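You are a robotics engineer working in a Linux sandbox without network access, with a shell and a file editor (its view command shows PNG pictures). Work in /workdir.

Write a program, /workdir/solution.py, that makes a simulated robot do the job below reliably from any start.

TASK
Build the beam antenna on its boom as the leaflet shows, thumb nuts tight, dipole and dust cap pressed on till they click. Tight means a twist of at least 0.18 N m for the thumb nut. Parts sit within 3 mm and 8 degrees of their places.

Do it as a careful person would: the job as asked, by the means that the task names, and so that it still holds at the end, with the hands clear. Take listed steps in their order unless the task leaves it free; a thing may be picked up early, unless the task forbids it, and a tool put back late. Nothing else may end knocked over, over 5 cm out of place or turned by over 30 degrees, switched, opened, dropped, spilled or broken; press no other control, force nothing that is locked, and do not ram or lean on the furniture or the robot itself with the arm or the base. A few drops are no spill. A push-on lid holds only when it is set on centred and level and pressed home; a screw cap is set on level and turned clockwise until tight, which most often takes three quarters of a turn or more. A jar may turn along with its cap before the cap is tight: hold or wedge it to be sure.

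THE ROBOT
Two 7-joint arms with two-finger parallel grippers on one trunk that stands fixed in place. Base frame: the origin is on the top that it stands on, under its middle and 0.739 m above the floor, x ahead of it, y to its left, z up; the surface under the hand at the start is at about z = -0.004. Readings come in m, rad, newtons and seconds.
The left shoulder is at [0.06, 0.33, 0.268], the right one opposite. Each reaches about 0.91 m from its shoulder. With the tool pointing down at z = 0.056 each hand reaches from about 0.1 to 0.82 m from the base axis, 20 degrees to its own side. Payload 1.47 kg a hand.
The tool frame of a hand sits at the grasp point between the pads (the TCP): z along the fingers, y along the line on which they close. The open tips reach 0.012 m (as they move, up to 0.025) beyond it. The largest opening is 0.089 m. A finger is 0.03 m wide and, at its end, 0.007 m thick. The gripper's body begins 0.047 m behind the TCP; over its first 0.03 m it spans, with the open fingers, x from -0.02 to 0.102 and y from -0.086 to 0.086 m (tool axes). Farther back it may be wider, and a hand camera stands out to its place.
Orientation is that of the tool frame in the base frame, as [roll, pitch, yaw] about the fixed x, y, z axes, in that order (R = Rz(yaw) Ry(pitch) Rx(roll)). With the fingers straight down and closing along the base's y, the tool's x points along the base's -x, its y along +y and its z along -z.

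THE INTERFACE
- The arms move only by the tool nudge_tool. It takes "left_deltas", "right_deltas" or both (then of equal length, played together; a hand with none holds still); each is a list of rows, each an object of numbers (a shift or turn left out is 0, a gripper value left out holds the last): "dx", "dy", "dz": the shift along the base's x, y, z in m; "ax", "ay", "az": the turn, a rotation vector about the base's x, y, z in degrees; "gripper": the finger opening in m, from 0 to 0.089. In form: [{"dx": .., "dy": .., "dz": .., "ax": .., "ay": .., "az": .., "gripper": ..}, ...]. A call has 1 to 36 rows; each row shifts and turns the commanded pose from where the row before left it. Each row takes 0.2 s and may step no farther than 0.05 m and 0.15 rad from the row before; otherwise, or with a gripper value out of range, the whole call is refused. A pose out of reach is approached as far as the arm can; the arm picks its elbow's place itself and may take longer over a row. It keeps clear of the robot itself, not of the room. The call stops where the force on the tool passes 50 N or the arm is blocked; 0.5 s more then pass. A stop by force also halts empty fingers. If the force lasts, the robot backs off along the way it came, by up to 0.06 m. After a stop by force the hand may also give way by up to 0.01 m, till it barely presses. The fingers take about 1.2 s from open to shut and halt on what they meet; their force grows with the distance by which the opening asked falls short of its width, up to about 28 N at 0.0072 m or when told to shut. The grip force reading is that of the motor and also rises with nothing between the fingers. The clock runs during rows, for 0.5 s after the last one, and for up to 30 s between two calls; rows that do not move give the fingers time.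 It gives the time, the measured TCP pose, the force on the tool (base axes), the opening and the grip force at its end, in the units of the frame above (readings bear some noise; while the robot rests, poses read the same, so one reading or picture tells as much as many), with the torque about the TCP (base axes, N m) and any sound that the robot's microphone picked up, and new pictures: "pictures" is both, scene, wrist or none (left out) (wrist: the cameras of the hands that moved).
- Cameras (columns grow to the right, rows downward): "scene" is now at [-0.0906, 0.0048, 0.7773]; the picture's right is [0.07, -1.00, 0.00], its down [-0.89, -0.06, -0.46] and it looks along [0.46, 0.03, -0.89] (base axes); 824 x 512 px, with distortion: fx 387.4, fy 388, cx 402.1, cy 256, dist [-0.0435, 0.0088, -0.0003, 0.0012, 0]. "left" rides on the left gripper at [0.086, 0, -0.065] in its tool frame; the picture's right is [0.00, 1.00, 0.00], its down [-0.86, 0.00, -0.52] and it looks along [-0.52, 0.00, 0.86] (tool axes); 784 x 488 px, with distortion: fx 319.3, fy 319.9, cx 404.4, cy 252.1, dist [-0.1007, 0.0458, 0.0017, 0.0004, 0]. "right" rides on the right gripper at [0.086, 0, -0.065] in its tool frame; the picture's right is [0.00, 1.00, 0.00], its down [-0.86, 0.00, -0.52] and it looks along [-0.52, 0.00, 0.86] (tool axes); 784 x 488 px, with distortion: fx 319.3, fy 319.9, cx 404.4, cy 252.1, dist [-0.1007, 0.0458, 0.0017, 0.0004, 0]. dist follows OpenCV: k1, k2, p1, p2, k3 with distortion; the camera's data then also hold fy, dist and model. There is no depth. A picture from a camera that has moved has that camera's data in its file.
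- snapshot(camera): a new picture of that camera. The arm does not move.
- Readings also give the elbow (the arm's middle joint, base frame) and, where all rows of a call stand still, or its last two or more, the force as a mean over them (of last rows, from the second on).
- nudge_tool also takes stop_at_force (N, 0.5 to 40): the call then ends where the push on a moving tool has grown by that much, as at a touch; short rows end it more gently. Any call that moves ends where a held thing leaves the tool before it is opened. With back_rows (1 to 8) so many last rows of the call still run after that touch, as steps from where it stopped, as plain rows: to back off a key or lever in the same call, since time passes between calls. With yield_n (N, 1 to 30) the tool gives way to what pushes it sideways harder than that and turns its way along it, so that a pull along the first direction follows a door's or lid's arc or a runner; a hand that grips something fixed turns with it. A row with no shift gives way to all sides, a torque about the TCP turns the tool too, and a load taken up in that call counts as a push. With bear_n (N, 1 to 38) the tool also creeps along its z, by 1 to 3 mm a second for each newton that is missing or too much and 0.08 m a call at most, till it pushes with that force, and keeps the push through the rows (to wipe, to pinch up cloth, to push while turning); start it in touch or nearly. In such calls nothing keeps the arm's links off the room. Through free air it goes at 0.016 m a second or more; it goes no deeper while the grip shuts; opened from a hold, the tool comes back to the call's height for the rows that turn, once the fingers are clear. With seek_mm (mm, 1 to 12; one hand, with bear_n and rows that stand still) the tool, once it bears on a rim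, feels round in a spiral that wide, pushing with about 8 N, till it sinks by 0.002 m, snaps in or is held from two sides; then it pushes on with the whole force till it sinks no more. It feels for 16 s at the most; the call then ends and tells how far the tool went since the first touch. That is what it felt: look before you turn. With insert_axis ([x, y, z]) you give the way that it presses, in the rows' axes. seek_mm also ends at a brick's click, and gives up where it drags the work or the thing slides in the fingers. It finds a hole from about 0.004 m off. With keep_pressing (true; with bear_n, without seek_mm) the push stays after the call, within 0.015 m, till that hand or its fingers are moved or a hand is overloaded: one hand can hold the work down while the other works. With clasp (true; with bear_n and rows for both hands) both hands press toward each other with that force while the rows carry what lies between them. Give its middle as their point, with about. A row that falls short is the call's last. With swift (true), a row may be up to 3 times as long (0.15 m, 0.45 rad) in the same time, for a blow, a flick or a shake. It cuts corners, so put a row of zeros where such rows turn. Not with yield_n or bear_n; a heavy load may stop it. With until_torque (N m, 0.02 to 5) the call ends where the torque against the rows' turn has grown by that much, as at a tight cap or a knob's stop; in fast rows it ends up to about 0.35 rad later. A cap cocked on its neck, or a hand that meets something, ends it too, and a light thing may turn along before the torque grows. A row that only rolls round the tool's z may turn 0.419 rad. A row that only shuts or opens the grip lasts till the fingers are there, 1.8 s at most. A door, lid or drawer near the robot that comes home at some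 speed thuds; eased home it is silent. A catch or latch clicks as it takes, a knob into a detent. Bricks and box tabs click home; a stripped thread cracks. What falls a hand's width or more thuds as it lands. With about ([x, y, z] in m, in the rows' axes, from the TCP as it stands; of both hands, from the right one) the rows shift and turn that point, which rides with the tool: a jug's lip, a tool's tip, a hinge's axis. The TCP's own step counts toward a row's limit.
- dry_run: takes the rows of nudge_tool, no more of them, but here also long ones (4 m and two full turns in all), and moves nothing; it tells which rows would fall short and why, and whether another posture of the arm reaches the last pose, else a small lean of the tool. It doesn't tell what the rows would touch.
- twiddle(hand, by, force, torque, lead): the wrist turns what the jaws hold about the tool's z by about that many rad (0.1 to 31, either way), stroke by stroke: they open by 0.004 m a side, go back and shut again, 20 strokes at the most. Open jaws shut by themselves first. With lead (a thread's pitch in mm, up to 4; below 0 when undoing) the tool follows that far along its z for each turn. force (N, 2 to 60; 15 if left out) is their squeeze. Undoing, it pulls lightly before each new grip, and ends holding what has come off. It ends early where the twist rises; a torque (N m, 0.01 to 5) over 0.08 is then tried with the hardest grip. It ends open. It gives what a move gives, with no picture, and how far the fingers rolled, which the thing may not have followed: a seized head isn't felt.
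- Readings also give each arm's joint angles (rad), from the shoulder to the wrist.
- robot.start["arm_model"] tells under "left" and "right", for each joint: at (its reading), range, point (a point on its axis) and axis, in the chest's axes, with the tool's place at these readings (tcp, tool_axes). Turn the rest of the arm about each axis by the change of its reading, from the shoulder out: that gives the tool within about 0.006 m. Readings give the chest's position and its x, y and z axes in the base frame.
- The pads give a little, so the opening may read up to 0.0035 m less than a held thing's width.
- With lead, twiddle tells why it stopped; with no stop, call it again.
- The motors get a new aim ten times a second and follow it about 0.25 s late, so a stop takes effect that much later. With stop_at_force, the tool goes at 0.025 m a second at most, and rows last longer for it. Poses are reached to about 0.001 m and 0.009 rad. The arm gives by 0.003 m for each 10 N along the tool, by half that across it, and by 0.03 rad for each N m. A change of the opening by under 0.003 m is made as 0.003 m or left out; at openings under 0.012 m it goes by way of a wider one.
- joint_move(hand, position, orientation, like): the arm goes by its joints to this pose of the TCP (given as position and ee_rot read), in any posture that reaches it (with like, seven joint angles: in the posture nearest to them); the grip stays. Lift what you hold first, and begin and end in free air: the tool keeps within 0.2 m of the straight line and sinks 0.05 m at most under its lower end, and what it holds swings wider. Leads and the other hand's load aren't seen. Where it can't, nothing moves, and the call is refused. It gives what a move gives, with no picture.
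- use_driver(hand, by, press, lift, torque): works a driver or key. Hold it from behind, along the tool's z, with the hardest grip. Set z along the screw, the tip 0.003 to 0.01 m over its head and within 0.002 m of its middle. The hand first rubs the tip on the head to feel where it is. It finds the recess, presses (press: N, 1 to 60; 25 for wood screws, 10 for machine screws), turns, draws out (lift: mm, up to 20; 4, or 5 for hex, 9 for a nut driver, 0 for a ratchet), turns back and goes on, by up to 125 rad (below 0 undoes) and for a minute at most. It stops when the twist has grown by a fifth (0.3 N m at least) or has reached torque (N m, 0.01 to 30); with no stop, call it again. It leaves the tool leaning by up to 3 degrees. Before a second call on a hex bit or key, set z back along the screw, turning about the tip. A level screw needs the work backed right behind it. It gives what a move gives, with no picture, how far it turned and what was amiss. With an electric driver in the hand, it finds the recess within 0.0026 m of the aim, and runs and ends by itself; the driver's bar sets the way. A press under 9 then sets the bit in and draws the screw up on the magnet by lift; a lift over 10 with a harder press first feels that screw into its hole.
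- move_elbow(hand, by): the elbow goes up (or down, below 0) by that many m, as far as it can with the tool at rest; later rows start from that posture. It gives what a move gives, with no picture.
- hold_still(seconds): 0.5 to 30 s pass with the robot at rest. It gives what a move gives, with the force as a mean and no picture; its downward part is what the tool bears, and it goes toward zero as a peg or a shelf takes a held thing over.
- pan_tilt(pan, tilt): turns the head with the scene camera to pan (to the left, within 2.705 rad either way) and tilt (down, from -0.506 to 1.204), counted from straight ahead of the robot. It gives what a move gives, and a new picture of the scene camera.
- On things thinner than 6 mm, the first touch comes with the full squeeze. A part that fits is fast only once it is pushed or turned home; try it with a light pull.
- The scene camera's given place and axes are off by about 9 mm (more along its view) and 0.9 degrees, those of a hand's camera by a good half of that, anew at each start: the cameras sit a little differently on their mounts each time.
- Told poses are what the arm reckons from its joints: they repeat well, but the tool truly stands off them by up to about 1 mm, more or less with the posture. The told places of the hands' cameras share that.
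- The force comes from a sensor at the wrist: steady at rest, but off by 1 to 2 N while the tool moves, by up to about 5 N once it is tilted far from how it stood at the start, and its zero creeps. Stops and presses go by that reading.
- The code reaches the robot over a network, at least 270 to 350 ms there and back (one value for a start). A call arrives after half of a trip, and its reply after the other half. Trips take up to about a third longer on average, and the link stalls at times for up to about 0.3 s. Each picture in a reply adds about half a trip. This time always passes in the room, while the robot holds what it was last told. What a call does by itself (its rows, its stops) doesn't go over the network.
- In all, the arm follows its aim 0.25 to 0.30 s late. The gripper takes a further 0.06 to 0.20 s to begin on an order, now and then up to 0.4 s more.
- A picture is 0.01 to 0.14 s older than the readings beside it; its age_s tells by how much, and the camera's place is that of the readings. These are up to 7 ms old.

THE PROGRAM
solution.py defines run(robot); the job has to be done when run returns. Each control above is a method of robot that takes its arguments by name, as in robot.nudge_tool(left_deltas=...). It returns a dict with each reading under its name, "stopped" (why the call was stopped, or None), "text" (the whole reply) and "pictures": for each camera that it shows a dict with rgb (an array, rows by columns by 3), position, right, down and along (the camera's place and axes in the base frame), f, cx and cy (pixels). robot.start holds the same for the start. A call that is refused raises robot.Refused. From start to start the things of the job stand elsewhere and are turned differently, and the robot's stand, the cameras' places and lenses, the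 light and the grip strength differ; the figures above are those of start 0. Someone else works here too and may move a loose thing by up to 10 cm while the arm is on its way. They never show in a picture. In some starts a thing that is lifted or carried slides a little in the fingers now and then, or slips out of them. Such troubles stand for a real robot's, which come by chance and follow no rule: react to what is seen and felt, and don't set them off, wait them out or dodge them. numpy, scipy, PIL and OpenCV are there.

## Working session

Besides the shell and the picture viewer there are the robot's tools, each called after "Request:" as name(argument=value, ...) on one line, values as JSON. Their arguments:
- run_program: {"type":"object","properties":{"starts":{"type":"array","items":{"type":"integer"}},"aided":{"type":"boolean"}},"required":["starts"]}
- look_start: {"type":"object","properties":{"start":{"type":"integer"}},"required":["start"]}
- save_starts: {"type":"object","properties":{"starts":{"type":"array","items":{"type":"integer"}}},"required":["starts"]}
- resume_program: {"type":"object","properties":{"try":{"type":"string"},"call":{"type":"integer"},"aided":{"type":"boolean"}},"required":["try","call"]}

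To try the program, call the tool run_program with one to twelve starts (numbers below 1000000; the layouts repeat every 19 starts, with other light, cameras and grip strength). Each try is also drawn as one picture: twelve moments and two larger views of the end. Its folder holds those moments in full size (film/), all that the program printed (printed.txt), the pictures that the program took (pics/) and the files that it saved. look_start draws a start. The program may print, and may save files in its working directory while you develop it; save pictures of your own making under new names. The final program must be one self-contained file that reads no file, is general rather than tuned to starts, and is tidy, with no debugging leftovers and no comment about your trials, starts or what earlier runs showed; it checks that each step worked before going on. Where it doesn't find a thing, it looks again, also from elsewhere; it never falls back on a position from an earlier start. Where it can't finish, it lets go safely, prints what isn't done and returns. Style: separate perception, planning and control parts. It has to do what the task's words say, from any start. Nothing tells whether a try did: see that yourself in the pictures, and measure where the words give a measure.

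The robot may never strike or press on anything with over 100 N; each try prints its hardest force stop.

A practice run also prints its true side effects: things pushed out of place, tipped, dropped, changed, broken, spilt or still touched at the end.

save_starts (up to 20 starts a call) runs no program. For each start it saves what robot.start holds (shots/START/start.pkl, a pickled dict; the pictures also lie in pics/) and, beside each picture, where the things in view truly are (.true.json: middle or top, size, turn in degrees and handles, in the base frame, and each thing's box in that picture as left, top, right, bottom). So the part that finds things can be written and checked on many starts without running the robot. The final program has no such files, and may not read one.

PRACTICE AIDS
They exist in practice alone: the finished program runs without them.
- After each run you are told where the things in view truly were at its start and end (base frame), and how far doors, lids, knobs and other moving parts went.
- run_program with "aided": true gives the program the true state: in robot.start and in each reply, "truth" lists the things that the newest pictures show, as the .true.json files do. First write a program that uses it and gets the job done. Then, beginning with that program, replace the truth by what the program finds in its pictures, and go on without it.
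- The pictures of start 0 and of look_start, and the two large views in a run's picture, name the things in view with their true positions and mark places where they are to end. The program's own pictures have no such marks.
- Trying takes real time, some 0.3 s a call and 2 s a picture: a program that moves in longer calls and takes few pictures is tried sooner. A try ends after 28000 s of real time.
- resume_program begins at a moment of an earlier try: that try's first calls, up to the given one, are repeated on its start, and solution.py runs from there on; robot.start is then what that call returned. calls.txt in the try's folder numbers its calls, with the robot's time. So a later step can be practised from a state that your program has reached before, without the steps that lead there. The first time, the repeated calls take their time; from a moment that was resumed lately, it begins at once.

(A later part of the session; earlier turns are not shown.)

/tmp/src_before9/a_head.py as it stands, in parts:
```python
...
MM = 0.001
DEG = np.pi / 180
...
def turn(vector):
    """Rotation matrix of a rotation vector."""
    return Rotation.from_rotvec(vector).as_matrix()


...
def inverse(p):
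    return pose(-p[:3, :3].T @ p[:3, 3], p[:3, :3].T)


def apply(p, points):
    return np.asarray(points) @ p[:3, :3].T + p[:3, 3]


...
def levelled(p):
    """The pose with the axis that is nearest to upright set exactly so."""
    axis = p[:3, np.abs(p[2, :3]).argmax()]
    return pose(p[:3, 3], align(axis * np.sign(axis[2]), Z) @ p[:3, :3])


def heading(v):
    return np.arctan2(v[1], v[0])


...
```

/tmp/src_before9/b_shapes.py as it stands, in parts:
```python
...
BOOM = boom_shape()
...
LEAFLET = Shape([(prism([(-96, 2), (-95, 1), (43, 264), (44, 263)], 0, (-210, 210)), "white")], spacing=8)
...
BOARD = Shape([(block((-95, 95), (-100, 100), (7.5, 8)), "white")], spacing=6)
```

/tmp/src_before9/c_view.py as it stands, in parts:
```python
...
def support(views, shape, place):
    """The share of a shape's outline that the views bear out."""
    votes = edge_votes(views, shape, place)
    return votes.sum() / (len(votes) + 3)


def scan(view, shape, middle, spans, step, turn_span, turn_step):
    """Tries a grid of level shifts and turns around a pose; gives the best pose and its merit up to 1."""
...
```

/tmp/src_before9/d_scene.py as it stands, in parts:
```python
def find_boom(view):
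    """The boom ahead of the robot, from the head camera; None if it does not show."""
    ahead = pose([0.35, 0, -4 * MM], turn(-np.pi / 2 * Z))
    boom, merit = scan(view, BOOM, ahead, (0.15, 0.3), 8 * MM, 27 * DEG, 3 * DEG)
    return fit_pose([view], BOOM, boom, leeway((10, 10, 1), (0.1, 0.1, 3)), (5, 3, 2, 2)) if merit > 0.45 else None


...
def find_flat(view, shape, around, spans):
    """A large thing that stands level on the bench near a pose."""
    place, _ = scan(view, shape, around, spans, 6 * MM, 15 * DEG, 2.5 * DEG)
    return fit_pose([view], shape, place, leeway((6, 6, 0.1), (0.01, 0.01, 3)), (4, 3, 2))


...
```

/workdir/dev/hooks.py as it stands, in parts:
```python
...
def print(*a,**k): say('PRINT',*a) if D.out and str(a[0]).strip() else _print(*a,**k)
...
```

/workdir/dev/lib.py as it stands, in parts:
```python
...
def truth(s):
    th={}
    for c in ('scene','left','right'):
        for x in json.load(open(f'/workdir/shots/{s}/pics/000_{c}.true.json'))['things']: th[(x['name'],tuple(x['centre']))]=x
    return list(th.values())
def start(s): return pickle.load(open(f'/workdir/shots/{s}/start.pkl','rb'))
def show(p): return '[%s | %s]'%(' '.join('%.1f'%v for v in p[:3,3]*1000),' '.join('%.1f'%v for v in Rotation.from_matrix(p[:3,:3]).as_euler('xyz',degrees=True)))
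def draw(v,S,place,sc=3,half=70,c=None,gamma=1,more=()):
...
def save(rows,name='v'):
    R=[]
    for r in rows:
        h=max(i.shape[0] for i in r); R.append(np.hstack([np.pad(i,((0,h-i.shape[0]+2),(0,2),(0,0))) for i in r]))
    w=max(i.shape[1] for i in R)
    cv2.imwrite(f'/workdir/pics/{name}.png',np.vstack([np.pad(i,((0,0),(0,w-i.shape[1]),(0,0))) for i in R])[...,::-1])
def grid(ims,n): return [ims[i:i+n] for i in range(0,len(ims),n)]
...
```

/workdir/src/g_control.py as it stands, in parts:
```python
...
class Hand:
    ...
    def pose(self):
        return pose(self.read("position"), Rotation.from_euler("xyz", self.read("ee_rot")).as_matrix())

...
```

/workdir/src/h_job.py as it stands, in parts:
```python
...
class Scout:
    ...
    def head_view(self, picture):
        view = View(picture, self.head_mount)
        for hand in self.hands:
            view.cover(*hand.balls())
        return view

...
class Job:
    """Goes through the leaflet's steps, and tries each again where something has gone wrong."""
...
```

```bash
cd /workdir/dev; ls ../shots | wc -l; cat ../src/c_view.py; sed -n 380,740p ../src/h_job.py
```

```text
20


# ======================================================================
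# Perception
# ======================================================================

class View:
    """A picture and its camera. mount is how the camera truly sits, from where it is told to be."""

    def __init__(self, picture, mount=np.eye(4)):
        self.rgb = cv2.GaussianBlur(np.asarray(picture["rgb"], np.float32), (0, 0), 0.7)
        axes = np.stack([picture["right"], picture["down"], picture["along"]], 1)
        self.told = pose(picture["position"], turn(turn_vector(axes)))
        self.pose = self.told @ mount
        self.focal = np.array([picture["f"], picture.get("fy", picture["f"])])
        self.centre = np.array([picture["cx"], picture["cy"]])
        self.dist = np.asarray(picture.get("dist", np.zeros(5)), float)
        self.blocked = np.zeros(self.rgb.shape[:2], np.uint8)

    @property
    def eye(self):
        return self.pose[:3, 3]

    def _distort(self, xy):
        k1, k2, p1, p2, k3 = self.dist
        x, y = xy[..., 0], xy[..., 1]
        r2 = np.minimum(x * x + y * y, 3.0)
        gain = 1 + r2 * (k1 + r2 * (k2 + r2 * k3))
        return np.stack([x * gain + 2 * p1 * x * y + p2 * (r2 + 2 * x * x),
                         y * gain + 2 * p2 * x * y + p1 * (r2 + 2 * y * y)], -1)

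    def project(self, points):
        seen = (np.asarray(points) - self.eye) @ self.pose[:3, :3]
        xy = np.clip(seen[..., :2] / np.maximum(seen[..., 2:], 0.005), -8, 8)
        return self._distort(xy) * self.focal + self.centre

    def ray(self, pixels):
        goal = (np.asarray(pixels, float) - self.centre) / self.focal
        xy = goal.copy()
        for _ in range(12):
            xy += 0.8 * (goal - self._distort(xy))
        return unit(np.concatenate([xy, np.ones_like(xy[..., :1])], -1)) @ self.pose[:3, :3].T

    def on_level(self, pixels, height):
        """Where the pixels' rays reach that height."""
        ray = self.ray(pixels)
        return self.eye + ray * (height - self.eye[2]) / np.minimum(ray[..., 2:], -1e-3)

    def shows(self, pixels, margin=3):
        """Which pixels lie in the picture and are not covered."""
        size = np.array(self.blocked.shape[::-1])
        inside = ((pixels >= margin) & (pixels < size - 1 - margin)).all(-1)
        at = np.clip(np.round(pixels), 0, size - 1).astype(int)
        return inside & (self.blocked[at[..., 1], at[..., 0]] == 0)

    def sample(self, pixels, image=None):
        pixels = np.asarray(pixels, np.float32)
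        return cv2.remap(self.rgb if image is None else image, pixels[..., 0], pixels[..., 1],
                         cv2.INTER_LINEAR, borderMode=cv2.BORDER_REPLICATE)

    def silhouette(self, pieces, place, grow=0):
        """Mask of the pixels that convex pieces cover."""
        mask = np.zeros_like(self.blocked)
        for piece in pieces:
            points = apply(place, piece)
            points = points[unit(points - self.eye) @ self.pose[:3, 2] > 0.15]
            if len(points) < 3:
                continue
            rim = cv2.convexHull(np.round(16 * self.project(points)).astype(np.int32))
            cv2.fillConvexPoly(mask, rim, 1, shift=4)
            if grow:
                cv2.polylines(mask, [rim], True, 1, 2 * grow, shift=4)
        return mask

    def cover(self, middles, radii):
        """Marks what lies behind these balls as covered."""
        rings = [rod(m, m + MM * unit(m - self.eye), 1.15 * r, 10) for m, r in zip(middles, radii) if r > 0.01]
        self.blocked |= self.silhouette(rings, np.eye(4))


class Edges:
    """A shape's outline in one view, and how far from it the picture has matching edges."""

    def __init__(self, view, shape, place, reach):
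        index, out = shape.outline(place, view.eye)
        points = apply(place, shape.points[index])
        pixels = view.project(points)
        keep = view.shows(pixels)
        index, out, self.points, self.pixels = index[keep], out[keep], points[keep], pixels[keep]
        slopes = np.stack([view.project(self.points + 1e-4 * d) - self.pixels for d in (X, Y, Z)], 2) / 1e-4
        along = np.einsum("nij,nj->ni", slopes, shape.along[index] @ place[:3, :3].T)
        away = np.einsum("nij,nj->ni", slopes, out @ place[:3, :3].T)
        self.normal = unit(along[:, ::-1] * [1, -1])
        self.normal *= np.sign((self.normal * away).sum(1))[:, None]
        self.slope = np.einsum("ni,nij->nj", self.normal, slopes)
        self.miss, self.strength = np.zeros((2, len(index)))
        if len(index):
            self._search(view, shape.tint[index], reach)

    def _search(self, view, tint, reach):
        offsets = np.arange(-2 * reach - 2, 2 * reach + 3) / 2
        colours = view.sample(self.pixels[:, None] + offsets[:, None] * self.normal[:, None])
        profile = np.einsum("nsc,nc->ns", colours, tint)
        fall, offsets = profile[:, :-2] - profile[:, 2:], offsets[1:-1]
        peaks = (fall[:, 1:-1] >= fall[:, :-2]) & (fall[:, 1:-1] > fall[:, 2:])
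        merit = peaks * np.sqrt(np.maximum(fall[:, 1:-1], 0)) / (1 + (offsets[1:-1] / reach) ** 2)
        best, rows = merit.argmax(1) + 1, np.arange(len(fall))
        before, top, after = fall[rows, best - 1], fall[rows, best], fall[rows, best + 1]
        bend = np.maximum(2 * top - before - after, 1e-6)
        self.miss = offsets[best] + np.clip(0.25 * (after - before) / bend, -0.25, 0.25)
        self.strength = np.clip((merit.max(1) ** 2 - 2.0) / 6.0, 0, 1)

    def weights(self, reach):
        return self.strength / (1 + (self.miss / (0.35 * reach)) ** 2) / (0.5 * reach) ** 2

    def by_step(self, frame):
        """How the outline moves for a small step of all its points in the axes of frame."""
        axes = frame[:3, :3]
        return np.c_[self.slope @ axes, np.cross(self.points - frame[:3, 3], self.slope) @ axes]


def leeway(shifts, turns, axes=np.eye(3)):
    """Stiffness of a guess that may be off by so many mm along, and degrees about, the axes."""
    spread = np.r_[np.broadcast_to(shifts, 3) * MM, np.broadcast_to(turns, 3) * DEG]
    both = np.kron(np.eye(2), axes)
    return both / spread ** 2 @ both.T


def fit_pose(views, shape, guess, stiffness, reaches=(8, 8, 5, 5, 3, 3, 2, 2)):
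    """Moves a shape from the guess onto its edges in the views, searching so many pixels in each round."""
    place = guess
    for reach in reaches:
        normal, push = stiffness.copy(), -stiffness @ step_between(guess, place)
        for view in views:
            edges = Edges(view, shape, place, reach)
            slope = edges.by_step(place)
            weighted = slope.T * edges.weights(reach)
            normal += weighted @ slope
            push += weighted @ edges.miss
        place = stepped(place, np.linalg.solve(normal, push))
    return place


def edge_votes(views, shape, place):
    found = [Edges(view, shape, place, 3) for view in views]
    return np.concatenate([e.strength * np.exp(-(e.miss / 1.5) ** 2) for e in found])


def support(views, shape, place):
    """The share of a shape's outline that the views bear out."""
    votes = edge_votes(views, shape, place)
    return votes.sum() / (len(votes) + 3)


def scan(view, shape, middle, spans, step, turn_span, turn_step):
    """Tries a grid of level shifts and turns around a pose; gives the best pose and its merit up to 1."""
    shifts = np.array(list(itertools.product(*[np.arange(-s, s + step / 2, step) for s in spans], [0])))
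    best, best_merit = middle, -np.inf
    for angle in np.arange(-turn_span, turn_span + turn_step / 2, turn_step):
        place = pose(middle[:3, 3], turn(angle * Z) @ middle[:3, :3])
        index, out = shape.outline(place, view.eye)
        some = slice(None, None, max(1, len(index) // 60))
        points, out = apply(place, shape.points[index[some]]), 0.8 * step * out[some] @ place[:3, :3].T
        inner, outer = view.project(points - out + shifts[:, None]), view.project(points + out + shifts[:, None])
        contrast = ((view.sample(inner) - view.sample(outer)) * shape.tint[index[some]]).sum(2)
        merits = (np.tanh(contrast / 20) * view.shows(inner)).mean(1)
        if merits.max() > best_merit:
            best, best_merit = shifted(place, shifts[merits.argmax()]), merits.max()
    return best, best_merit


def calibrate(views, tools, opening, boom):
    """Finds a hand camera's true mount, and the boom, from views of the boom and of the hand's own fingers."""
    fingers = Shape(finger_pieces(opening))
    mount = np.eye(4)
    boom = level = levelled(boom)
    stiffness = np.zeros((12, 12))
    stiffness[:6, :6], stiffness[6:, 6:] = leeway((4, 4, 10), 0.5), leeway(30, (0.02, 0.02, 5))
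    rounds = [(reach, False) for reach in (30, 20, 12, 8, 4)]
    rounds += [(reach, True) for reach in (14, 14, 10, 7, 5, 3, 3, 2, 2)]
    for reach, with_boom in rounds:
        normal = stiffness.copy()
        push = -stiffness @ np.r_[step_between(np.eye(4), mount), step_between(level, boom)]
        for view, tool in zip(views, tools):
            view.pose = view.told @ mount
            view.blocked[:] = 0
            edges = Edges(view, fingers, tool, min(reach, 3) if with_boom else reach)
            terms = [(edges, np.c_[-edges.by_step(view.pose), np.zeros((len(edges.miss), 6))], 0.3)]
            if with_boom:
                view.blocked = view.silhouette(fingers.pieces, tool, 6)
                edges = Edges(view, BOOM, boom, reach)
                terms.append((edges, np.c_[-edges.by_step(view.pose), edges.by_step(boom)], 1.0))
            for edges, slope, share in terms:
                weighted = slope.T * edges.weights(reach) * share
                normal += weighted @ slope
                push += weighted @ edges.miss
        step = np.linalg.solve(normal, push)
        mount, boom = stepped(mount, step[:6]), stepped(boom, step[6:])
    for view in views:
        view.pose = view.told @ mount
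    return mount, boom
        if not hand.holds_by_end():
            hand.held, merit = find_in_hand(view, hand.kind.shape, hand.pose, hand.held)
            if merit < least:
                raise Trouble(f"the {hand.kind.name} has shifted in the fingers")
        return view

    @staticmethod
    def _plan_meeting(giver):
        """The giver's posture, and the other hand's grip, its opening before it and its posture to start from."""
        taker = giver.other
        options = taking_grips(giver.kind, giver.held, giver.width)
        opening = options[0].width + 20 * MM
        toward = heading(taker.arm.shoulder - giver.arm.shoulder)
        chosen, taking, giving, costs = zip(*meetings(options, giver.held, giver.boom, toward))
        alone = taker.planner(opening, giver.parked_balls())
        taker_costs = {i: cost for cost, i, _ in reversed(alone.ranked(taking, costs, 0.02))}
        both = [(cost + taker_costs[i] - costs[i], i, posture)
                for cost, i, posture in giver.planner().ranked(giving, costs, 0.02) if i in taker_costs]
        for _, i, posture in sorted(both, key=lambda b: b[0])[:40]:
            planner = taker.planner(opening, giver.balls(posture, with_fingers=False))
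            for _, _, there in planner.ranked([taking[i]], [0], 0.02):
                start = planner.backed_off(there, -0.06 * taking[i][:3, 2], 0.02)
                if start is not None:
                    return posture, chosen[i], opening, start
        raise Trouble("the hands cannot meet")

    def pass_on(self, giver):
        """Lets the other hand take the part from another side; gives that hand."""
        taker = giver.other
        taker.park()
        posture, *plan = self._plan_meeting(giver)
        giver.travel([posture])
        self.inspect(giver)
        self._take(taker, giver.kind, giver.part, [], *plan)
        giver.release(giver.width + 14 * MM)
        giver.shift(giver.pose[:3, :3] @ [0.02, 0, -0.06], 0.01)
        giver.park()
        self.inspect(taker)
        return taker

    def put_down(self, hand, for_other=False):
        """Lays the held part on a free spot of the bench, as nearly upright as the grip allows."""
        kind, opening = hand.kind, hand.width + 10 * MM
        near = hand.arm.shoulder * [1, 0 if for_other else 0.4, 0] + 0.2 * X
        options = laying_poses(kind, hand.held, opening, self.bench, near)
        planner = hand.planner(opening)
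        tools = [place @ inverse(hand.held) for place, _ in options]
        for _, i, posture in planner.ranked(tools, [cost for _, cost in options], 3 * MM)[:40] if options else ():
            start = planner.backed_off(posture, 0.05 * Z, 3 * MM)
            if start is not None:
                break
        else:
            raise Trouble(f"there is no place to lay the {kind.name} down")
        hand.travel([start])
        hand.move(shifted(tools[i], 6 * MM * Z), 3 * MM, stop_at_force=4)
        hand.move(shifted(tools[i], -8 * MM * Z), MM, stop_at_force=3)
        hand.release(opening)
        hand.shift(-0.02 * tools[i][:3, 2] + 0.03 * Z, 0.01)
        self.bench.expect(kind, options[i][0])


class Fitter:
    """Sets held parts on the boom and makes them fast."""

    def __init__(self, scout, handler):
        self.scout, self.handler, self.link = scout, handler, scout.link

    @staticmethod
    def _stances(hand, tools, opening, rise):
        """Ranked postures from which the tool can go straight down to one of the poses."""
        planner = hand.planner(opening)
        ranked = planner.ranked(tools, np.zeros(len(tools)), -0.5 * MM)[:6]
        starts = [planner.backed_off(posture, rise * Z, -MM) for _, _, posture in ranked]
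        return [start for start in starts if start is not None]

    def stances(self, hand, seat):
        """Postures from which the part, as it is held, can be lowered onto its seat."""
        places = seat.kind.alikes(seat.place)
        tools = [shifted(hand.boom @ place @ inverse(hand.held), seat.rest * Z) for place in places]
        return self._stances(hand, tools, hand.width + 4 * MM, seat.entry - seat.rest + 0.03)

    def _present(self, hand, seat, stances):
        """Brings the held part just short of its mate; gives the seat's height."""
        hand.travel(stances)
        place = min(seat.kind.alikes(seat.place), key=lambda p: length(step_between(hand.boom @ p, hand.part)[3:]))
        hand.approach(shifted(hand.boom @ place @ inverse(hand.held), (seat.entry + 16 * MM) * Z))
        seen = self.scout.boom_in(hand, self.handler.inspect(hand, 0.15), seat)
        if seen is None:
            hand.shift(0.04 * Z)
            self.scout.find_boom_again(hand)
            raise Trouble("the boom has been moved")
        goal = stepped(hand.boom, step_between(hand.boom, seen) / 2) @ place
        hand.approach(shifted(goal @ inverse(hand.held), (seat.entry + 4 * MM) * Z))
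        return goal[2, 3]

    @staticmethod
    def _dab(hand, free, floor):
        """Goes down until the part bears or is at the floor's height; gives the push and the way gone."""
        push, sunk = np.zeros(3), 0
        while push[2] < 3.5 and hand.part[2, 3] > floor:
            push, sunk = hand.feel(-2 * MM * Z) - free, sunk + 2 * MM
            if hand.has_lost_part() or sunk > 0.03:
                raise Trouble(f"the {hand.kind.name} does not go down")
        return push, sunk

    @staticmethod
    def _held_back(hand, free, way):
        """Goes up by the way, unless a light pull shows that the part has caught; gives whether it has."""
        return any((hand.feel(2 * MM * Z) - free)[2] < -3.2 for _ in range(round(way / (2 * MM))))

    def _find_hole(self, hand, seat, height, free):
        """Dabs the part on its mate, here and there, until it sinks in; gives the push on it.

        A nut is turned a little at each dab, and counts as in only once its thread has caught.
        """
        start, aim, threaded = hand.pose, np.zeros(2), seat.kind is NUTS
        search = HoleSearch(hand.part[:3, 3] - (start @ hand.camera)[:3, 3])
        outward = unit((start[:3, 3] - hand.arm.shoulder) * [1, 1, 0])
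        floor = height + seat.entry - (8 if threaded else 4.5) * MM
        for _ in range(20):
            push, sunk = self._dab(hand, free, floor)
            if hand.part[2, 3] <= floor and not threaded:
                return push
            at = hand.pose[:2, 3] - start[:2, 3]
            if threaded:
                hand.spin_part(-22 * DEG)
            if self._held_back(hand, free, max(sunk, 6 * MM)):
                return self._dab(hand, free, floor)[0]
            if threaded:
                hand.spin_part(22 * DEG)
            search.missed(aim, at, push + 0.3 * push[2] * outward)
            before, aim = aim, search.next_aim()
            hand.feel(np.r_[aim - before, 0])
        raise Trouble(f"the {seat.name} does not find its mate")

    def set_on(self, hand, seat, stances):
        """Lowers the held part onto its mate until it bears, and lets go; a push fit is first pressed in the grip."""
        height = self._present(hand, seat, stances)
        free = hand.feel()
        self.link.sounds = ""
        push = self._find_hole(hand, seat, height, free)
        if seat.kind is not NUTS:
            push = self._lower(hand, free, push, height + seat.deepest)
            if hand.part[2, 3] > height + seat.rest + 4 * MM:
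                raise Trouble(f"the {seat.name} does not go down")
        if seat.kind in PUSH_FITS:
            push = self._press(hand, free, push, 36 if seat.kind.long else 26, hand.pose[2, 3] - 2 * MM)
        self._relax(hand, free, push)
        hand.release(hand.width + 12 * MM)

    @staticmethod
    def _lower(hand, free, push, floor):
        """Lets the part down along its mate until it bears or is at the floor's height; gives the push on it."""
        hand.ease(free, push)
        if hand.part[2, 3] > floor + 8 * MM:
            hand.shift((floor + 4 * MM - hand.part[2, 3]) * Z, 2 * MM, stop_at_force=6)
        push = hand.ease(free, hand.feel() - free)
        for _ in range(12):
            if push[2] > 3 or hand.part[2, 3] < floor:
                break
            step = MM if hand.part[2, 3] < floor + MM else 2 * MM
            push = hand.ease(free, hand.feel(-step * Z) - free, 3)
        return push

    def clicked(self):
        """Whether the part has been heard to go home more often than to come off."""
        heard = self.link.sounds.count
        return heard("snap") + heard("click") > heard("pop")

    def _press(self, hand, free, push, most, floor):
        """Presses harder and harder until there is a click, the push is at its most or the tool at the floor."""
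        for _ in range(25):
            if self.clicked() or push[2] > most or hand.pose[2, 3] < floor:
                break
            push = hand.feel(-2 * MM * Z) - free
            push = hand.ease(free, push, 3.5 + 0.1 * push[2])
        return push

    @staticmethod
    def _relax(hand, free, push):
        for _ in range(14):
            if push[2] < 4:
                break
            push = hand.ease(free, hand.feel((2 if push[2] > 8 else 1) * MM * Z) - free, 4)

    def _go_over(self, hand, seat, tips, opening, rise):
        """Sets the empty hand upright over a seat, with the finger tips this far above the part's place."""
        reach = tip_reach(min(opening, 0.03)) + tips
        now = hand.pose
        upright = pose(apply(hand.boom @ seat.place, reach * Z), align(now[:3, 2], -Z) @ now[:3, :3])
        shift, twist = hand.offset(upright)
        if length(shift[:2]) > 5 * MM or length(twist) > 5 * DEG or abs(hand.opening - opening) > 5 * MM:
            hand.shift(-0.04 * now[:3, 2], 0.01)
            hand.grip(opening)
            tools = [pose(upright[:3, 3], downward(azimuth * DEG)) for azimuth in range(0, 360, 30)]
            hand.travel(self._stances(hand, tools, opening, rise))
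            upright = pose(upright[:3, 3], levelled(hand.pose)[:3, :3])
        if length(hand.offset(upright)[0]) > 3 * MM:
            hand.approach(upright)
        hand.settle(upright)

    def press_home(self, hand, seat):
        """Presses on the part's top with the shut fingers until it clicks."""
        top = seat.kind.shape.corners[:, 2].max()
        self._go_over(hand, seat, top + seat.rest + 5 * MM, 0, 0.02)
        free = hand.feel()
        push = self._press(hand, free, np.zeros(3), 42, hand.pose[2, 3] - seat.rest - 9 * MM)
        self._relax(hand, free, push)
        hand.shift(0.01 * Z)
        hand.grip(0.05)

    def screw_down(self, hand, seat):
        """Turns a nut down its stud until the twist is well over what counts as tight."""
        torque = 0.26
        for _ in range(7):
            height = self.scout.on_seat(hand, seat)
            if height is None:
                raise Trouble(f"the {seat.name} does not show on its stud")
            self._go_over(hand, seat, max(height, 0) + NUTS.tips + MM, 38 * MM, 0.03)
            stopped = self.link.call("twiddle", hand=hand.side, by=31, force=15, torque=torque, lead=1.0)["stopped"]
            if stopped and "torque asked" in stopped:
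                return
            if stopped:
                torque = max(torque - 0.02, 0.21)
        raise Trouble(f"the {seat.name} does not get tight")

    def fasten(self, hand, seat):
        if seat.kind is NUTS:
            self.screw_down(hand, seat)
        elif seat.kind in PUSH_FITS and not self.clicked():
            self.press_home(hand, seat)
        hand.shift(-0.045 * hand.pose[:3, 2], 0.01)
        if seat.kind in PUSH_FITS and not self.clicked():
            raise Trouble(f"the {seat.name} did not click")


class Job:
    """Goes through the leaflet's steps, and tries each again where something has gone wrong."""

    def __init__(self, robot):
        self.link = Link(robot)
        self.hands = left, right = Hand(self.link, "left"), Hand(self.link, "right")
        left.other, right.other = right, left
        self.scout = Scout(self.link, self.hands)
        self.handler = self.fitter = None

    def set_up(self):
        self.scout.set_up()
        self.handler = Handler(self.scout)
        self.fitter = Fitter(self.scout, self.handler)

    def _holder(self):
        return next((hand for hand in self.hands if hand.kind), None)

    def _hold_ready(self, seat):
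        """Gets the part into a hand that can set it on its seat; gives that hand and its postures for it."""
        shunned = None
        for _ in range(7):
            hand = self._holder() or self.handler.fetch(seat.kind, shunned)
            while hand.holds_by_end() or hand.holds_from_below():
                hand = self.handler.pass_on(hand)
            stances = hand.holds_well() and self.fitter.stances(hand, seat)
            if stances:
                return hand, stances
            if hand.holds_well(8 * DEG):
                shunned = hand
            self.handler.put_down(hand, for_other=hand is shunned)
        raise Trouble(f"the {seat.kind.name} cannot be brought upright to its seat")

    def _sits(self, hand, seat, slack):
        """Whether the part stands at most so far over its seat. One that sits askew is picked up again."""
        height = self.scout.on_seat(hand, seat)
        if height is not None and height < slack:
            return True
        found = self.scout.near_seat(hand, seat)
        if found is None:
            return False
        off = step_between(hand.boom @ seat.place, found[0])
        if off[2] < slack and length(off[3:5 if seat.kind.spins == 0 else 6]) < 7 * DEG:
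            return True
        if seat.kind is not NUTS:
            self.handler.pick(hand, seat.kind, *found)
        return False

    def build(self, seat):
        setter, mishaps, troubles = None, 0, []
        for attempt in range(16):
            for hand in self.hands:
                hand.setbacks = attempt
            try:
                if mishaps >= 2 and self._holder():
                    mishaps = 0
                    self.handler.put_down(self._holder())
                    setter = None
                if setter is None or self._holder() or not self._sits(setter, seat, seat.entry + 2 * MM):
                    setter, stances = self._hold_ready(seat)
                    self.fitter.set_on(setter, seat, stances)
                self.fitter.fasten(setter, seat)
                if self._sits(setter, seat, 2.5 * MM):
                    self.scout.bench.built.append(seat)
                    return
            except Trouble as trouble:
                self._recover()
                troubles.append(str(trouble))
                if troubles.count(troubles[-1]) > 5:
                    raise
                print(f"{trouble}; trying again")
                mishaps = mishaps + 1 if self._holder() else 0
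        raise Trouble(f"the {seat.name} could not be fitted")

    def _note_loss(self, hand):
        """If the hand has lost its part, notes where that may have fallen."""
        if hand.has_lost_part():
            self.scout.bench.expect(hand.kind, pose([*hand.part[:2, 3], self.scout.bench.level + 0.01]))
            hand.release(hand.width + 8 * MM)

    def _recover(self):
        """Takes the hands off whatever they are near."""
        self.link.call("hold_still", seconds=1)
        for hand in self.hands:
            self._note_loss(hand)
            hand.shift(hand.planner().retreat(), 4 * MM, stop_at_force=8)
            self._note_loss(hand)

    def _let_go(self, hand):
        """Lays the held part down; where no free spot is in reach, on whatever is under the parked hand."""
        for attempt in range(3):
            hand.setbacks = attempt
            with contextlib.suppress(Trouble):
                self._recover()
                if hand.kind:
                    self.handler.put_down(hand)
                return
        hand.park()
        hand.shift((self.scout.bench.level - hand.pose[2, 3]) * Z, 0.01, stop_at_force=3)
        hand.release(hand.width + 10 * MM)
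        hand.shift(0.05 * Z)

    def finish(self):
        """Lays down what is still held, and takes the hands away from the work."""
        for hand in self.hands:
            with contextlib.suppress(Trouble):
                if hand.kind:
                    self._let_go(hand)
            with contextlib.suppress(Trouble):
                hand.park()


def run(robot):
    job = Job(robot)
    left_to_do = list(SEATS)
    try:
        job.set_up()
        for seat in SEATS:
            job.build(seat)
            left_to_do.remove(seat)
    except Exception as trouble:  # Whatever ends the job, the hands still have to let go and clear off.
        print(f"Stopped: {trouble}.")
    if job.scout.bench:
        job.finish()
    print("Not done: " + ", ".join(seat.name for seat in left_to_do) if left_to_do else "The antenna is built.")
```

```bash
cd /workdir/dev; cat ../src/g_control.py; cat t_all.py | head -40
```

```text
# ======================================================================
# Control
# ======================================================================

WIDE_OPEN = 0.089


class Trouble(Exception):
    """A step did not work out; it may be tried again."""


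class Link:
    """The line to the robot, which keeps its newest readings and the sounds that it has heard."""

    def __init__(self, robot):
        self.robot, self.readings, self.sounds = robot, dict(robot.start), ""

    def call(self, name, **arguments):
        try:
            reply = getattr(self.robot, name)(**arguments)
        except self.robot.Refused as refusal:
            raise Trouble(f"{name} was refused: {refusal}") from refusal
        self.readings.update(reply)
        self.sounds += str(reply.get("heard", ""))
        return reply

    def picture(self, camera):
        return self.call("snapshot", camera=camera)["pictures"][camera]


class Hand:
    """One arm with its gripper and camera."""

    def __init__(self, link, side):
        self.link, self.side = link, side
        self.arm = Arm(link.readings["arm_model"][side], np.array(link.readings["chest position"]))
        self.told_camera = inverse(self.pose) @ View(link.readings["pictures"][side]).told
        self.mount = np.eye(4)
        self.other = self.bench = self.boom = None
        self.kind = self.held = self.width = None
        self.setbacks = 0
        self.trail = []

    def read(self, name):
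        return np.array(self.link.readings[f"{self.side}_{name}"], float)

    @property
    def pose(self):
        return pose(self.read("position"), Rotation.from_euler("xyz", self.read("ee_rot")).as_matrix())

    @property
    def posture(self):
        return self.read("joint angles")

    @property
    def opening(self):
        return float(self.read("opening"))

    @property
    def camera(self):
        return self.told_camera @ self.mount

    @property
    def part(self):
        """Where the held part is."""
        return self.pose @ self.held

    def has_lost_part(self):
        return self.kind is not None and self.opening < max(self.width - 5 * MM, 0.3 * self.width)

    def holds_by_end(self):
        """Whether the jaws lie on the flat faces of a long part."""
        return self.kind.long and abs(self.held[1, 2]) > 0.5

    def holds_from_below(self):
        return angle_between(self.held[:3, 2], -Z) > FROM_BELOW

    def holds_well(self, lean=38 * DEG):
        """Whether the part is held from above, with at most this lean, and by more than its rim."""
        top = self.kind.shape.pieces[0][:, 2].max()
        depth = tip_reach(self.width) - apply(self.held, top * Z)[2]
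        return angle_between(self.held[:3, 2], -Z) < lean and depth > 0.4 * (top - self.kind.tips)

    def load_balls(self):
        if self.kind is None:
            return np.zeros((0, 4))
        points = apply(self.held, self.kind.shape.samples)
        return np.c_[points, np.zeros(len(points))]

    def balls(self, posture=None, with_fingers=True):
        on_tool = hand_balls(self.opening)
        on_tool = np.r_[on_tool, self.load_balls()] if with_fingers else on_tool[:-FINGER_BALLS]
        middles, radii, _ = self.arm.balls(self.posture if posture is None else posture, on_tool)
        return middles[0], radii

    def planner(self, opening=None, other_balls=None):
        """For the hand as it is, or for the empty hand with that opening."""
        load = self.load_balls()[:None if opening is None else 0]
        return Planner(self.arm, self.bench, self.posture, self.opening if opening is None else opening,
                       load, other_balls or self.other.balls(), self.setbacks)

    def view(self, depth=np.inf):
        """A picture from the resting hand, with the robot's own parts up to that depth marked as covered."""
        self.link.call("hold_still", seconds=0.5)
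        view = View(self.link.picture(self.side), self.mount)
        fingers = [corners * MM for corners, _ in finger_pieces(self.opening)]
        view.blocked = view.silhouette(fingers, self.pose, 4)
        middles, radii = self.balls()
        view.cover(middles[:18], radii[:18])
        middles, radii = self.other.balls()
        view.cover(middles, radii * (length(middles - view.eye) < depth))
        return view

    def nudge(self, rows, **options):
        return self.link.call("nudge_tool", **{self.side + "_deltas": rows}, **options)

    @staticmethod
    def rows(shift, twist=np.zeros(3), step=0.02):
        count = int(min(32, max(1, np.ceil(length(shift) / step), np.ceil(length(twist) / 0.1))))
        values = np.r_[shift, np.asarray(twist) / DEG] / count
        return [dict(zip(("dx", "dy", "dz", "ax", "ay", "az"), values.tolist()))] * count

    def offset(self, goal):
        now = self.pose
        return goal[:3, 3] - now[:3, 3], turn_vector(goal[:3, :3] @ now[:3, :3].T)

    def move(self, goal, step=0.02, **options):
        """Straight to a pose of the tool."""
        return self.nudge(self.rows(*self.offset(goal), step), **options)

    def shift(self, by, step=0.02, **options):
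        return self.nudge(self.rows(by, step=step), **options)

    def spin_part(self, angle):
        """Turns the held part about its own upright axis."""
        self.nudge(self.rows(np.zeros(3), angle * Z), about=(self.part - self.pose)[:3, 3].tolist())

    def settle(self, goal):
        """To a nearby pose, as closely as the arm's steps of a millimetre and half a degree allow."""
        for _ in range(4):
            shift, twist = self.offset(goal)
            if np.abs(shift).max() < 0.62 * MM and np.abs(twist).max() < 0.4 * DEG:
                return
            self.nudge(self.rows(np.round(shift / MM) * MM, np.round(2 * twist / DEG) * DEG / 2, 0.01) + [{}] * 2)

    def feel(self, shift=np.zeros(3)):
        """Makes a small slow shift and gives the force on the tool at rest after it."""
        self.nudge(self.rows(shift, step=2 * MM) + [{}] * 2)
        return self.read("mean force")

    def touch_down(self, depth):
        """Sinks by at most this depth, until the tool bears lightly."""
        free = self.feel()
        for _ in range(round(depth / MM)):
            if (self.feel(-MM * Z) - free)[2] > 3:
                return

    def ease(self, free, push, allowed=2.5):
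        """Gives way to a sideways push; free is the force reading out of touch. Gives the push that is left."""
        for _ in range(3):
            if length(push[:2]) < allowed:
                break
            push = self.feel(np.round(0.9 * unit(push * [1, 1, 0])) * MM) - free
        return push

    def approach(self, goal):
        """Straight to a pose, giving up at a touch."""
        stopped = self.move(goal, 5 * MM, stop_at_force=6)["stopped"]
        if stopped:
            raise Trouble(f"the {self.side} hand stopped: {stopped}")
        self.settle(goal)

    def grip(self, opening):
        return self.nudge([{"gripper": float(np.clip(opening, 0, WIDE_OPEN))}])

    def release(self, opening):
        if self.grip(opening)["stopped"]:
            self.grip(opening)
        self.kind = self.held = self.width = None

    def travel(self, goals):
        """By the joints to the first of these postures that has a clear way, if need be back the way the arm came."""
        tries = [(room, self.trail[-6:]) for room in (0.025, 0.014, 0.006, 0.07)] + [(0.004, self.trail[::2])]
        for (room, trail), goal in itertools.product(tries, goals[:3]):
            if np.abs(goal - self.posture).max() < 0.003:
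                return
            way = self.planner().way(goal, room, trail)
            if way is not None and all(self._joint_move(posture) for posture in way):
                return
        raise Trouble(f"the {self.side} arm has no clear way")

    def _joint_move(self, posture, splits=2):
        """Whether the arm got there; a move that is refused is tried again in halves."""
        tool, before = self.arm.tools(posture)[0], self.posture
        try:
            reply = self.link.call("joint_move", hand=self.side, position=tool[:3, 3].tolist(), like=posture.tolist(),
                                   orientation=Rotation.from_matrix(tool[:3, :3]).as_euler("xyz").tolist())
        except Trouble:
            halves = (before + posture) / 2, posture
            return splits > 0 and all(self._joint_move(half, splits - 1) for half in halves)
        self.trail = self.trail[-38:] + [before, posture]
        if reply["stopped"]:
            raise Trouble(f"the {self.side} arm stopped: {reply['stopped']}")
        return True

    def parked(self):
        """A posture out to the arm's own side, clear of the work."""
        return np.array([np.sign(self.arm.shoulder[1]) * self.arm.axes[0, 2] * 0.9, -0.7, 0, 2.4, 0, 1.44, 0])

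    def parked_balls(self):
        return self.balls(self.parked())

    def park(self):
        if np.abs(self.parked() - self.posture)[:6].max() > 0.15:
            self.travel([np.r_[self.parked()[:6], np.clip(self.posture[6], -1.5, 1.5)]])
# grip feasibility on all layouts from true places
from replay import *
import re
def world(s):
    T={}
    for x in truth(s): T[(x['name'],tuple(np.round(x['centre'][:2],2)))]=x
    return list(T.values())
print(open('/workdir/truths.txt').read()[:1500])
```

Request:
save_starts(starts=[500,501,502,503,504,505,506,507,508,509,510,511,512,513,514,515,516,517,518,519])

```text
shots/500: start.pkl, pics/000_scene.true.json, pics/000_right.true.json, pics/000_left.true.json
shots/501: start.pkl, pics/000_scene.true.json, pics/000_right.true.json, pics/000_left.true.json
shots/502: start.pkl, pics/000_scene.true.json, pics/000_right.true.json, pics/000_left.true.json
shots/503: start.pkl, pics/000_scene.true.json, pics/000_right.true.json, pics/000_left.true.json
shots/504: start.pkl, pics/000_scene.true.json, pics/000_right.true.json, pics/000_left.true.json
shots/505: start.pkl, pics/000_scene.true.json, pics/000_right.true.json, pics/000_left.true.json
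shots/506: start.pkl, pics/000_scene.true.json, pics/000_right.true.json, pics/000_left.true.json
shots/507: start.pkl, pics/000_scene.true.json, pics/000_right.true.json, pics/000_left.true.json
shots/508: start.pkl, pics/000_scene.true.json, pics/000_right.true.json, pics/000_left.true.json
shots/509: start.pkl, pics/000_scene.true.json, pics/000_right.true.json, pics/000_left.true.json
shots/510: start.pkl, pics/000_scene.true.json, pics/000_right.true.json, pics/000_left.true.json
shots/511: start.pkl, pics/000_scene.true.json, pics/000_right.true.json, pics/000_left.true.json
shots/512: start.pkl, pics/000_scene.true.json, pics/000_right.true.json, pics/000_left.true.json
shots/513: start.pkl, pics/000_scene.true.json, pics/000_right.true.json, pics/000_left.true.json
shots/514: start.pkl, pics/000_scene.true.json, pics/000_right.true.json, pics/000_left.true.json
shots/515: start.pkl, pics/000_scene.true.json, pics/000_right.true.json, pics/000_left.true.json
shots/516: start.pkl, pics/000_scene.true.json, pics/000_right.true.json, pics/000_left.true.json
shots/517: start.pkl, pics/000_scene.true.json, pics/000_right.true.json, pics/000_left.true.json
shots/518: start.pkl, pics/000_scene.true.json, pics/000_right.true.json, pics/000_left.true.json
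shots/519: start.pkl, pics/000_scene.true.json, pics/000_right.true.json, pics/000_left.true.json
```

Request:
save_starts(starts=[520,521,522,523,524,525,526,527,528,529,530,531,532,533,534,535,536,537,538,539])

```text
shots/520: start.pkl, pics/000_scene.true.json, pics/000_right.true.json, pics/000_left.true.json
shots/521: start.pkl, pics/000_scene.true.json, pics/000_right.true.json, pics/000_left.true.json
shots/522: start.pkl, pics/000_scene.true.json, pics/000_right.true.json, pics/000_left.true.json
shots/523: start.pkl, pics/000_scene.true.json, pics/000_right.true.json, pics/000_left.true.json
shots/524: start.pkl, pics/000_scene.true.json, pics/000_right.true.json, pics/000_left.true.json
shots/525: start.pkl, pics/000_scene.true.json, pics/000_right.true.json, pics/000_left.true.json
shots/526: start.pkl, pics/000_scene.true.json, pics/000_right.true.json, pics/000_left.true.json
shots/527: start.pkl, pics/000_scene.true.json, pics/000_right.true.json, pics/000_left.true.json
shots/528: start.pkl, pics/000_scene.true.json, pics/000_right.true.json, pics/000_left.true.json
shots/529: start.pkl, pics/000_scene.true.json, pics/000_right.true.json, pics/000_left.true.json
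shots/530: start.pkl, pics/000_scene.true.json, pics/000_right.true.json, pics/000_left.true.json
shots/531: start.pkl, pics/000_scene.true.json, pics/000_right.true.json, pics/000_left.true.json
shots/532: start.pkl, pics/000_scene.true.json, pics/000_right.true.json, pics/000_left.true.json
shots/533: start.pkl, pics/000_scene.true.json, pics/000_right.true.json, pics/000_left.true.json
shots/534: start.pkl, pics/000_scene.true.json, pics/000_right.true.json, pics/000_left.true.json
shots/535: start.pkl, pics/000_scene.true.json, pics/000_right.true.json, pics/000_left.true.json
shots/536: start.pkl, pics/000_scene.true.json, pics/000_right.true.json, pics/000_left.true.json
shots/537: start.pkl, pics/000_scene.true.json, pics/000_right.true.json, pics/000_left.true.json
shots/538: start.pkl, pics/000_scene.true.json, pics/000_right.true.json, pics/000_left.true.json
shots/539: start.pkl, pics/000_scene.true.json, pics/000_right.true.json, pics/000_left.true.json
```

```bash
cd /workdir/dev; python3 -c "
from lib import *
for x in truth(201): print(x['name'],x['centre'],x.get('yaw'),x.get('size'))
"
```

```text
element saddle [0.268, -0.238, 0.005] 2.0 [0.024, 0.03, 0.022]
red element [0.394, 0.289, 0.017] -61.0 [0.012, 0.186, 0.008]
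element saddle [0.36, -0.589, 0.005] 37.0 [0.024, 0.03, 0.022]
gold element [0.356, 0.355, 0.017] -61.0 [0.012, 0.16, 0.008]
green element [0.412, 0.256, 0.017] -61.0 [0.012, 0.153, 0.008]
element saddle [0.191, -0.365, 0.005] 170.0 [0.024, 0.03, 0.022]
blue element [0.375, 0.322, 0.017] -61.0 [0.012, 0.146, 0.008]
thumb nut [0.468, -0.532, 0.002] -25.0 [0.026, 0.026, 0.014]
thumb nut [0.152, -0.173, 0.002] 156.0 [0.026, 0.026, 0.014]
thumb nut [0.456, -0.311, 0.01] 133.0 [0.026, 0.026, 0.014]
thumb nut [0.537, -0.362, 0.002] -32.0 [0.026, 0.026, 0.014]
loop dipole [0.435, 0.216, 0.025] -61.0 [0.03, 0.172, 0.039]
dust cap [0.266, -0.556, 0.002] -153.0 [0.021, 0.021, 0.015]
parts board [0.391, -0.404, -0.001] -88.0 [0.19, 0.2, 0.008]
element rest [0.398, 0.281, 0.005] -61.0 [0.2, 0.12, 0.02]
antenna leaflet [0.611, -0.059, 0.127] -88.0 [0.42, 0.193, 0.265]
```

```bash
cd /workdir/dev; cat > t_leaf.py <<'E'
from lib import *
for s in sorted(int(d) for d in os.listdir('../shots')):
    class F: start=start(s); Refused=Exception
    j=Job(F); v=j.scout.head_view(F.start['pictures']['scene'])
    ahead = pose([0.35, 0, -4 * MM], turn(-np.pi / 2 * Z))
    _,bm=scan(v, BOOM, ahead, (0.15, 0.3), 8 * MM, 27 * DEG, 3 * DEG)
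    boom=find_boom(v)
    if boom is None: print(s,'no boom',round(bm,2)); continue
    boom=levelled(boom); T={x['name']:x for x in truth(s)}
    out=[s,'%.2f'%bm]
    for nm,sh,ar,sp in (('antenna leaflet',LEAFLET,[-0.02,0.24,0],(.15,.15)),('parts board',BOARD,[.33,.02,0],(.12,.12))):
        _,m=scan(v, sh, boom@pose(ar), sp, 6 * MM, 15 * DEG, 2.5 * DEG)
        p=find_flat(v,sh,boom@pose(ar),sp)
        t=T.get(nm)
        out+=[nm[:7],'%.2f %.2f'%(m,support([v],sh,p)),((p[:2,3]-t['centre'][:2])/MM).round() if t else None, round((heading(p[:3,0])/DEG-t['yaw']),1) if t else None, (apply(inverse(boom),p[:3,3])[:2]/MM).round()]
    print(*out)
E
python3 t_leaf.py
```

```text
0 0.81 antenna 0.49 0.67 [-1. 15.] 1.1 [-14. 257.] parts b 0.98 0.95 None None [333.  20.]
1 0.90 antenna 0.48 0.71 [-38.   9.] 0.8 [-20. 249.] parts b 0.70 0.61 None None [304.  15.]
2 0.89 antenna 0.48 0.64 [ 1. 17.] -0.4 [-17. 238.] parts b 0.83 0.64 None None [329.  20.]
3 0.92 antenna 0.60 0.67 [-10.  -3.] -3.0 [ -3. 241.] parts b 0.77 0.72 None None [310.   2.]
4 0.84 antenna 0.69 0.63 [ 3. 16.] -1.1 [-24. 216.] parts b 0.90 0.75 None None [328.  26.]
5 0.80 antenna 0.34 0.43 None None [-60. 258.] parts b 0.79 0.87 None None [338. -50.]
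6 0.90 antenna 0.60 0.58 [-5. -7.] -0.4 [-32. 250.] parts b 0.91 0.87 [-8. -4.] 0.1 [320.  32.]
7 0.75 antenna 0.50 0.65 None None [ -5. 259.] parts b 0.91 0.79 None None [339.  19.]
8 0.91 antenna 0.48 0.68 [17. -9.] 1.0 [ 10. 248.] parts b 0.85 0.88 None None [321.  24.]
9 0.94 antenna 0.70 0.69 [ 2. -1.] 0.1 [-22. 238.] parts b 0.84 0.77 [-3.  4.] 0.2 [316. -20.]
10 0.83 antenna 0.53 0.55 [3. 0.] -0.9 [-21. 248.] parts b 0.92 0.90 None None [318.  34.]
11 0.67 antenna 0.41 0.51 [26.  5.] 0.1 [-17. 263.] parts b 0.91 0.52 None None [342.  17.]
12 0.95 antenna 0.49 0.64 [2. 7.] 0.1 [-88. 260.] parts b 0.98 0.92 None None [332.  20.]
13 0.90 antenna 0.65 0.68 [4. 9.] -0.2 [  4. 229.] parts b 1.00 0.91 None None [330.  21.]
14 0.84 antenna 0.44 0.57 [16. -4.] 0.4 [ -3. 255.] parts b 0.85 0.83 [14. -4.] 0.4 [331.  20.]
15 0.82 antenna 0.61 0.62 [3. 6.] 0.8 [-31. 244.] parts b 0.93 0.89 [3. 6.] -0.0 [332.  19.]
16 0.84 antenna 0.50 0.55 [-3. -8.] -1.2 [ -8. 221.] parts b 0.67 0.89 None None [338.   7.]
17 0.87 antenna 0.52 0.62 [-19.  10.] 1.7 [-21. 224.] parts b 0.96 0.92 None None [333.  19.]
18 0.81 antenna 0.47 0.55 None None [  1. 248.] parts b 0.55 0.34 None None [341.  55.]
201 0.87 antenna 0.49 0.58 [-3. -2.] 0.3 [ -3. 255.] parts b 0.94 0.91 [-5.  0.] 0.4 [331.  19.]
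500 0.84 antenna 0.40 0.67 [ 11. -24.] 0.5 [-30. 251.] parts b 0.92 0.78 None None [328.  32.]
501 0.83 antenna 0.54 0.72 [  1. -19.] -1.3 [ -3. 255.] parts b 0.89 0.89 None None [332.  19.]
502 0.84 antenna 0.55 0.61 [7. 1.] 0.4 [  9. 250.] parts b 0.87 0.86 None None [323.  23.]
503 0.95 antenna 0.60 0.59 [-16.  -3.] 0.3 [-21. 235.] parts b 0.85 0.79 None None [317. -20.]
504 0.84 antenna 0.52 0.61 [ -3. -16.] 0.2 [-19. 244.] parts b 0.41 0.82 [ -1. -20.] 1.5 [317.  32.]
505 0.88 antenna 0.47 0.54 None None [  6. 252.] parts b 0.46 0.86 None None [329.  16.]
506 0.95 antenna 0.43 0.62 [-1. -1.] 0.4 [-88. 259.] parts b 0.97 0.95 None None [333.  20.]
507 0.90 antenna 0.59 0.64 [8. 0.] -0.2 [  5. 228.] parts b 0.97 0.95 None None [332.  20.]
508 0.84 antenna 0.45 0.60 [-1. 11.] 0.5 [ -5. 254.] parts b 0.81 0.81 [-1.  8.] 1.0 [332.  19.]
509 0.93 antenna 0.63 0.70 [16. -4.] 0.8 [-30. 246.] parts b 0.72 0.88 None None [332.  20.]
510 0.89 antenna 0.56 0.53 [ -3. -18.] -0.7 [ -8. 218.] parts b 0.65 0.89 [ -3. -20.] 0.1 [336.   7.]
511 0.84 antenna 0.54 0.69 None None [-21. 226.] parts b 0.97 0.93 [ 7. -1.] -0.2 [332.  20.]
512 0.89 antenna 0.45 0.68 [-13.   3.] 0.0 [ -3. 254.] parts b 0.94 0.83 None None [355.  50.]
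513 0.90 antenna 0.53 0.66 [-7. 10.] 0.6 [-15. 255.] parts b 0.98 0.76 None None [329.  20.]
514 0.85 antenna 0.45 0.63 None None [-16. 256.] parts b 0.91 0.91 [-0. -4.] -0.1 [310.  18.]
515 0.89 antenna 0.45 0.62 [ 5. 11.] 1.2 [-15. 240.] parts b 0.85 0.89 None None [333.  20.]
516 0.90 antenna 0.48 0.47 [ -1. -17.] -2.8 [ -2. 246.] parts b 0.77 0.87 None None [315.   2.]
517 0.87 antenna 0.61 0.66 None None [-25. 215.] parts b 0.94 0.82 [-7.  0.] -0.5 [330.  25.]
518 0.87 antenna 0.40 0.68 None None [ -3. 254.] parts b 0.73 0.88 None None [335. -49.]
519 0.91 antenna 0.57 0.71 [-2.  7.] -0.4 [-33. 250.] parts b 0.95 0.90 [-8.  8.] -0.3 [322.  31.]
520 0.81 antenna 0.50 0.68 [-9. -8.] -0.4 [ -2. 254.] parts b 0.90 0.90 None None [334.  19.]
521 0.88 antenna 0.58 0.55 [-12.  -9.] 1.7 [  9. 249.] parts b 0.85 0.85 [-14. -10.] 0.5 [320.  23.]
522 0.92 antenna 0.57 0.63 [-5. 10.] 0.2 [-23. 238.] parts b 0.86 0.85 [-7. 10.] 0.7 [319. -21.]
523 0.84 antenna 0.50 0.53 [7. 2.] -0.1 [-21. 246.] parts b 0.47 0.77 [10. -8.] 0.9 [322.  34.]
524 0.85 antenna 0.41 0.57 None None [ -4. 256.] parts b 0.97 0.92 [-6.  7.] -0.7 [332.  20.]
525 0.79 antenna 0.52 0.58 [ 5. 22.] 0.8 [-90. 262.] parts b 0.96 0.93 None None [333.  20.]
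526 0.89 antenna 0.58 0.60 [-1. 10.] -0.8 [  2. 228.] parts b 0.91 0.61 None None [330.  21.]
527 0.78 antenna 0.42 0.59 [3. 3.] 0.3 [ -4. 256.] parts b 0.89 0.89 [ 0. -1.] 0.4 [334.  20.]
528 0.90 antenna 0.49 0.60 [-8. 18.] 0.7 [-24. 241.] parts b 0.58 0.51 [-7. 30.] -0.3 [326.  17.]
529 0.89 antenna 0.54 0.64 [-5. 14.] -0.5 [-11. 216.] parts b 0.62 0.60 [-6. 14.] 0.3 [333.   7.]
530 0.88 antenna 0.57 0.72 None None [-23. 226.] parts b 0.93 0.78 [1. 5.] 0.4 [328.  21.]
531 0.89 antenna 0.44 0.63 [19.  8.] 1.2 [ -4. 257.] parts b 0.94 0.93 None None [358.  52.]
532 0.86 antenna 0.39 0.71 [  9. -16.] 0.9 [-14. 256.] parts b 0.99 0.95 None None [336.  19.]
533 0.90 antenna 0.46 0.59 None None [-17. 256.] parts b 0.89 0.80 [10.  4.] -0.5 [306.  18.]
534 0.80 antenna 0.53 0.69 [-3.  3.] 0.3 [-22. 237.] parts b 0.75 0.43 None None [324.  20.]
535 0.89 antenna 0.54 0.74 None None [ -4. 240.] parts b 0.77 0.80 None None [310.   3.]
536 0.72 antenna 0.43 0.43 [-67. -22.] -3.5 [ -9. 129.] parts b 0.91 0.55 None None [344.  24.]
537 0.84 antenna 0.48 0.60 [-7.  9.] -0.3 [ -3. 254.] parts b 0.73 0.78 None None [333. -48.]
538 0.89 antenna 0.47 0.68 [ 3. 11.] 1.3 [-32. 249.] parts b 0.95 0.92 None None [322.  31.]
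539 0.82 antenna 0.42 0.69 [-4. -5.] 0.1 [ -2. 256.] parts b 0.91 0.90 None None [338.  19.]
```

```bash
cd /workdir/dev; grep -n "LEAFLET\|^BOARD" -A3 ../src/b_shapes.py | head -30; cat > t_leaf2.py <<'E'
from lib import *
ims=[]
for s in (536,5,18,516):
    class F: start=start(s); Refused=Exception
    j=Job(F); v=j.scout.head_view(F.start['pictures']['scene'])
    boom=levelled(find_boom(v)); print(s,F.start['head pan, tilt'],show(boom))
    p=find_flat(v,LEAFLET,boom@pose([-0.02,0.24,0]),(.15,.15))
    q=find_flat(v,BOARD,boom@pose([.33,.02,0]),(.12,.12))
    ims.append(draw(v,LEAFLET,p,0.9,(412,256),(412,256),more=[(BOARD,q),(BOOM,boom)]))
save(grid(ims,2))
E
python3 t_leaf2.py
```

```text
218:LEAFLET = Shape([(prism([(-96, 2), (-95, 1), (43, 264), (44, 263)], 0, (-210, 210)), "white")], spacing=8)
219-RACK_BLOCKS = [((-100, 100), (-60, 60), (0, 6)), ((57, 93), (-23, 23), (6, 20)),
220-               ((-100, 50), (39, 51), (6, 18)), ((-100, 50), (-51, -39), (6, 18))]
221-RACK = Shape([(block(*ranges), "wood") for ranges in RACK_BLOCKS], spacing=5, top_only=True)
222:BOARD = Shape([(block((-95, 95), (-100, 100), (7.5, 8)), "white")], spacing=6)
536 [-0.065, 1.058] [389.4 29.0 -1.4 | 0.0 0.0 -80.6]
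5 [-0.03, 1.042] [364.5 -20.1 -0.8 | 0.0 0.0 -98.1]
18 [0.162, 1.107] [321.4 27.2 -6.1 | -0.0 -0.0 -99.6]
516 [0.054, 1.098] [280.5 41.9 -0.7 | 0.0 0.0 -86.8]
```

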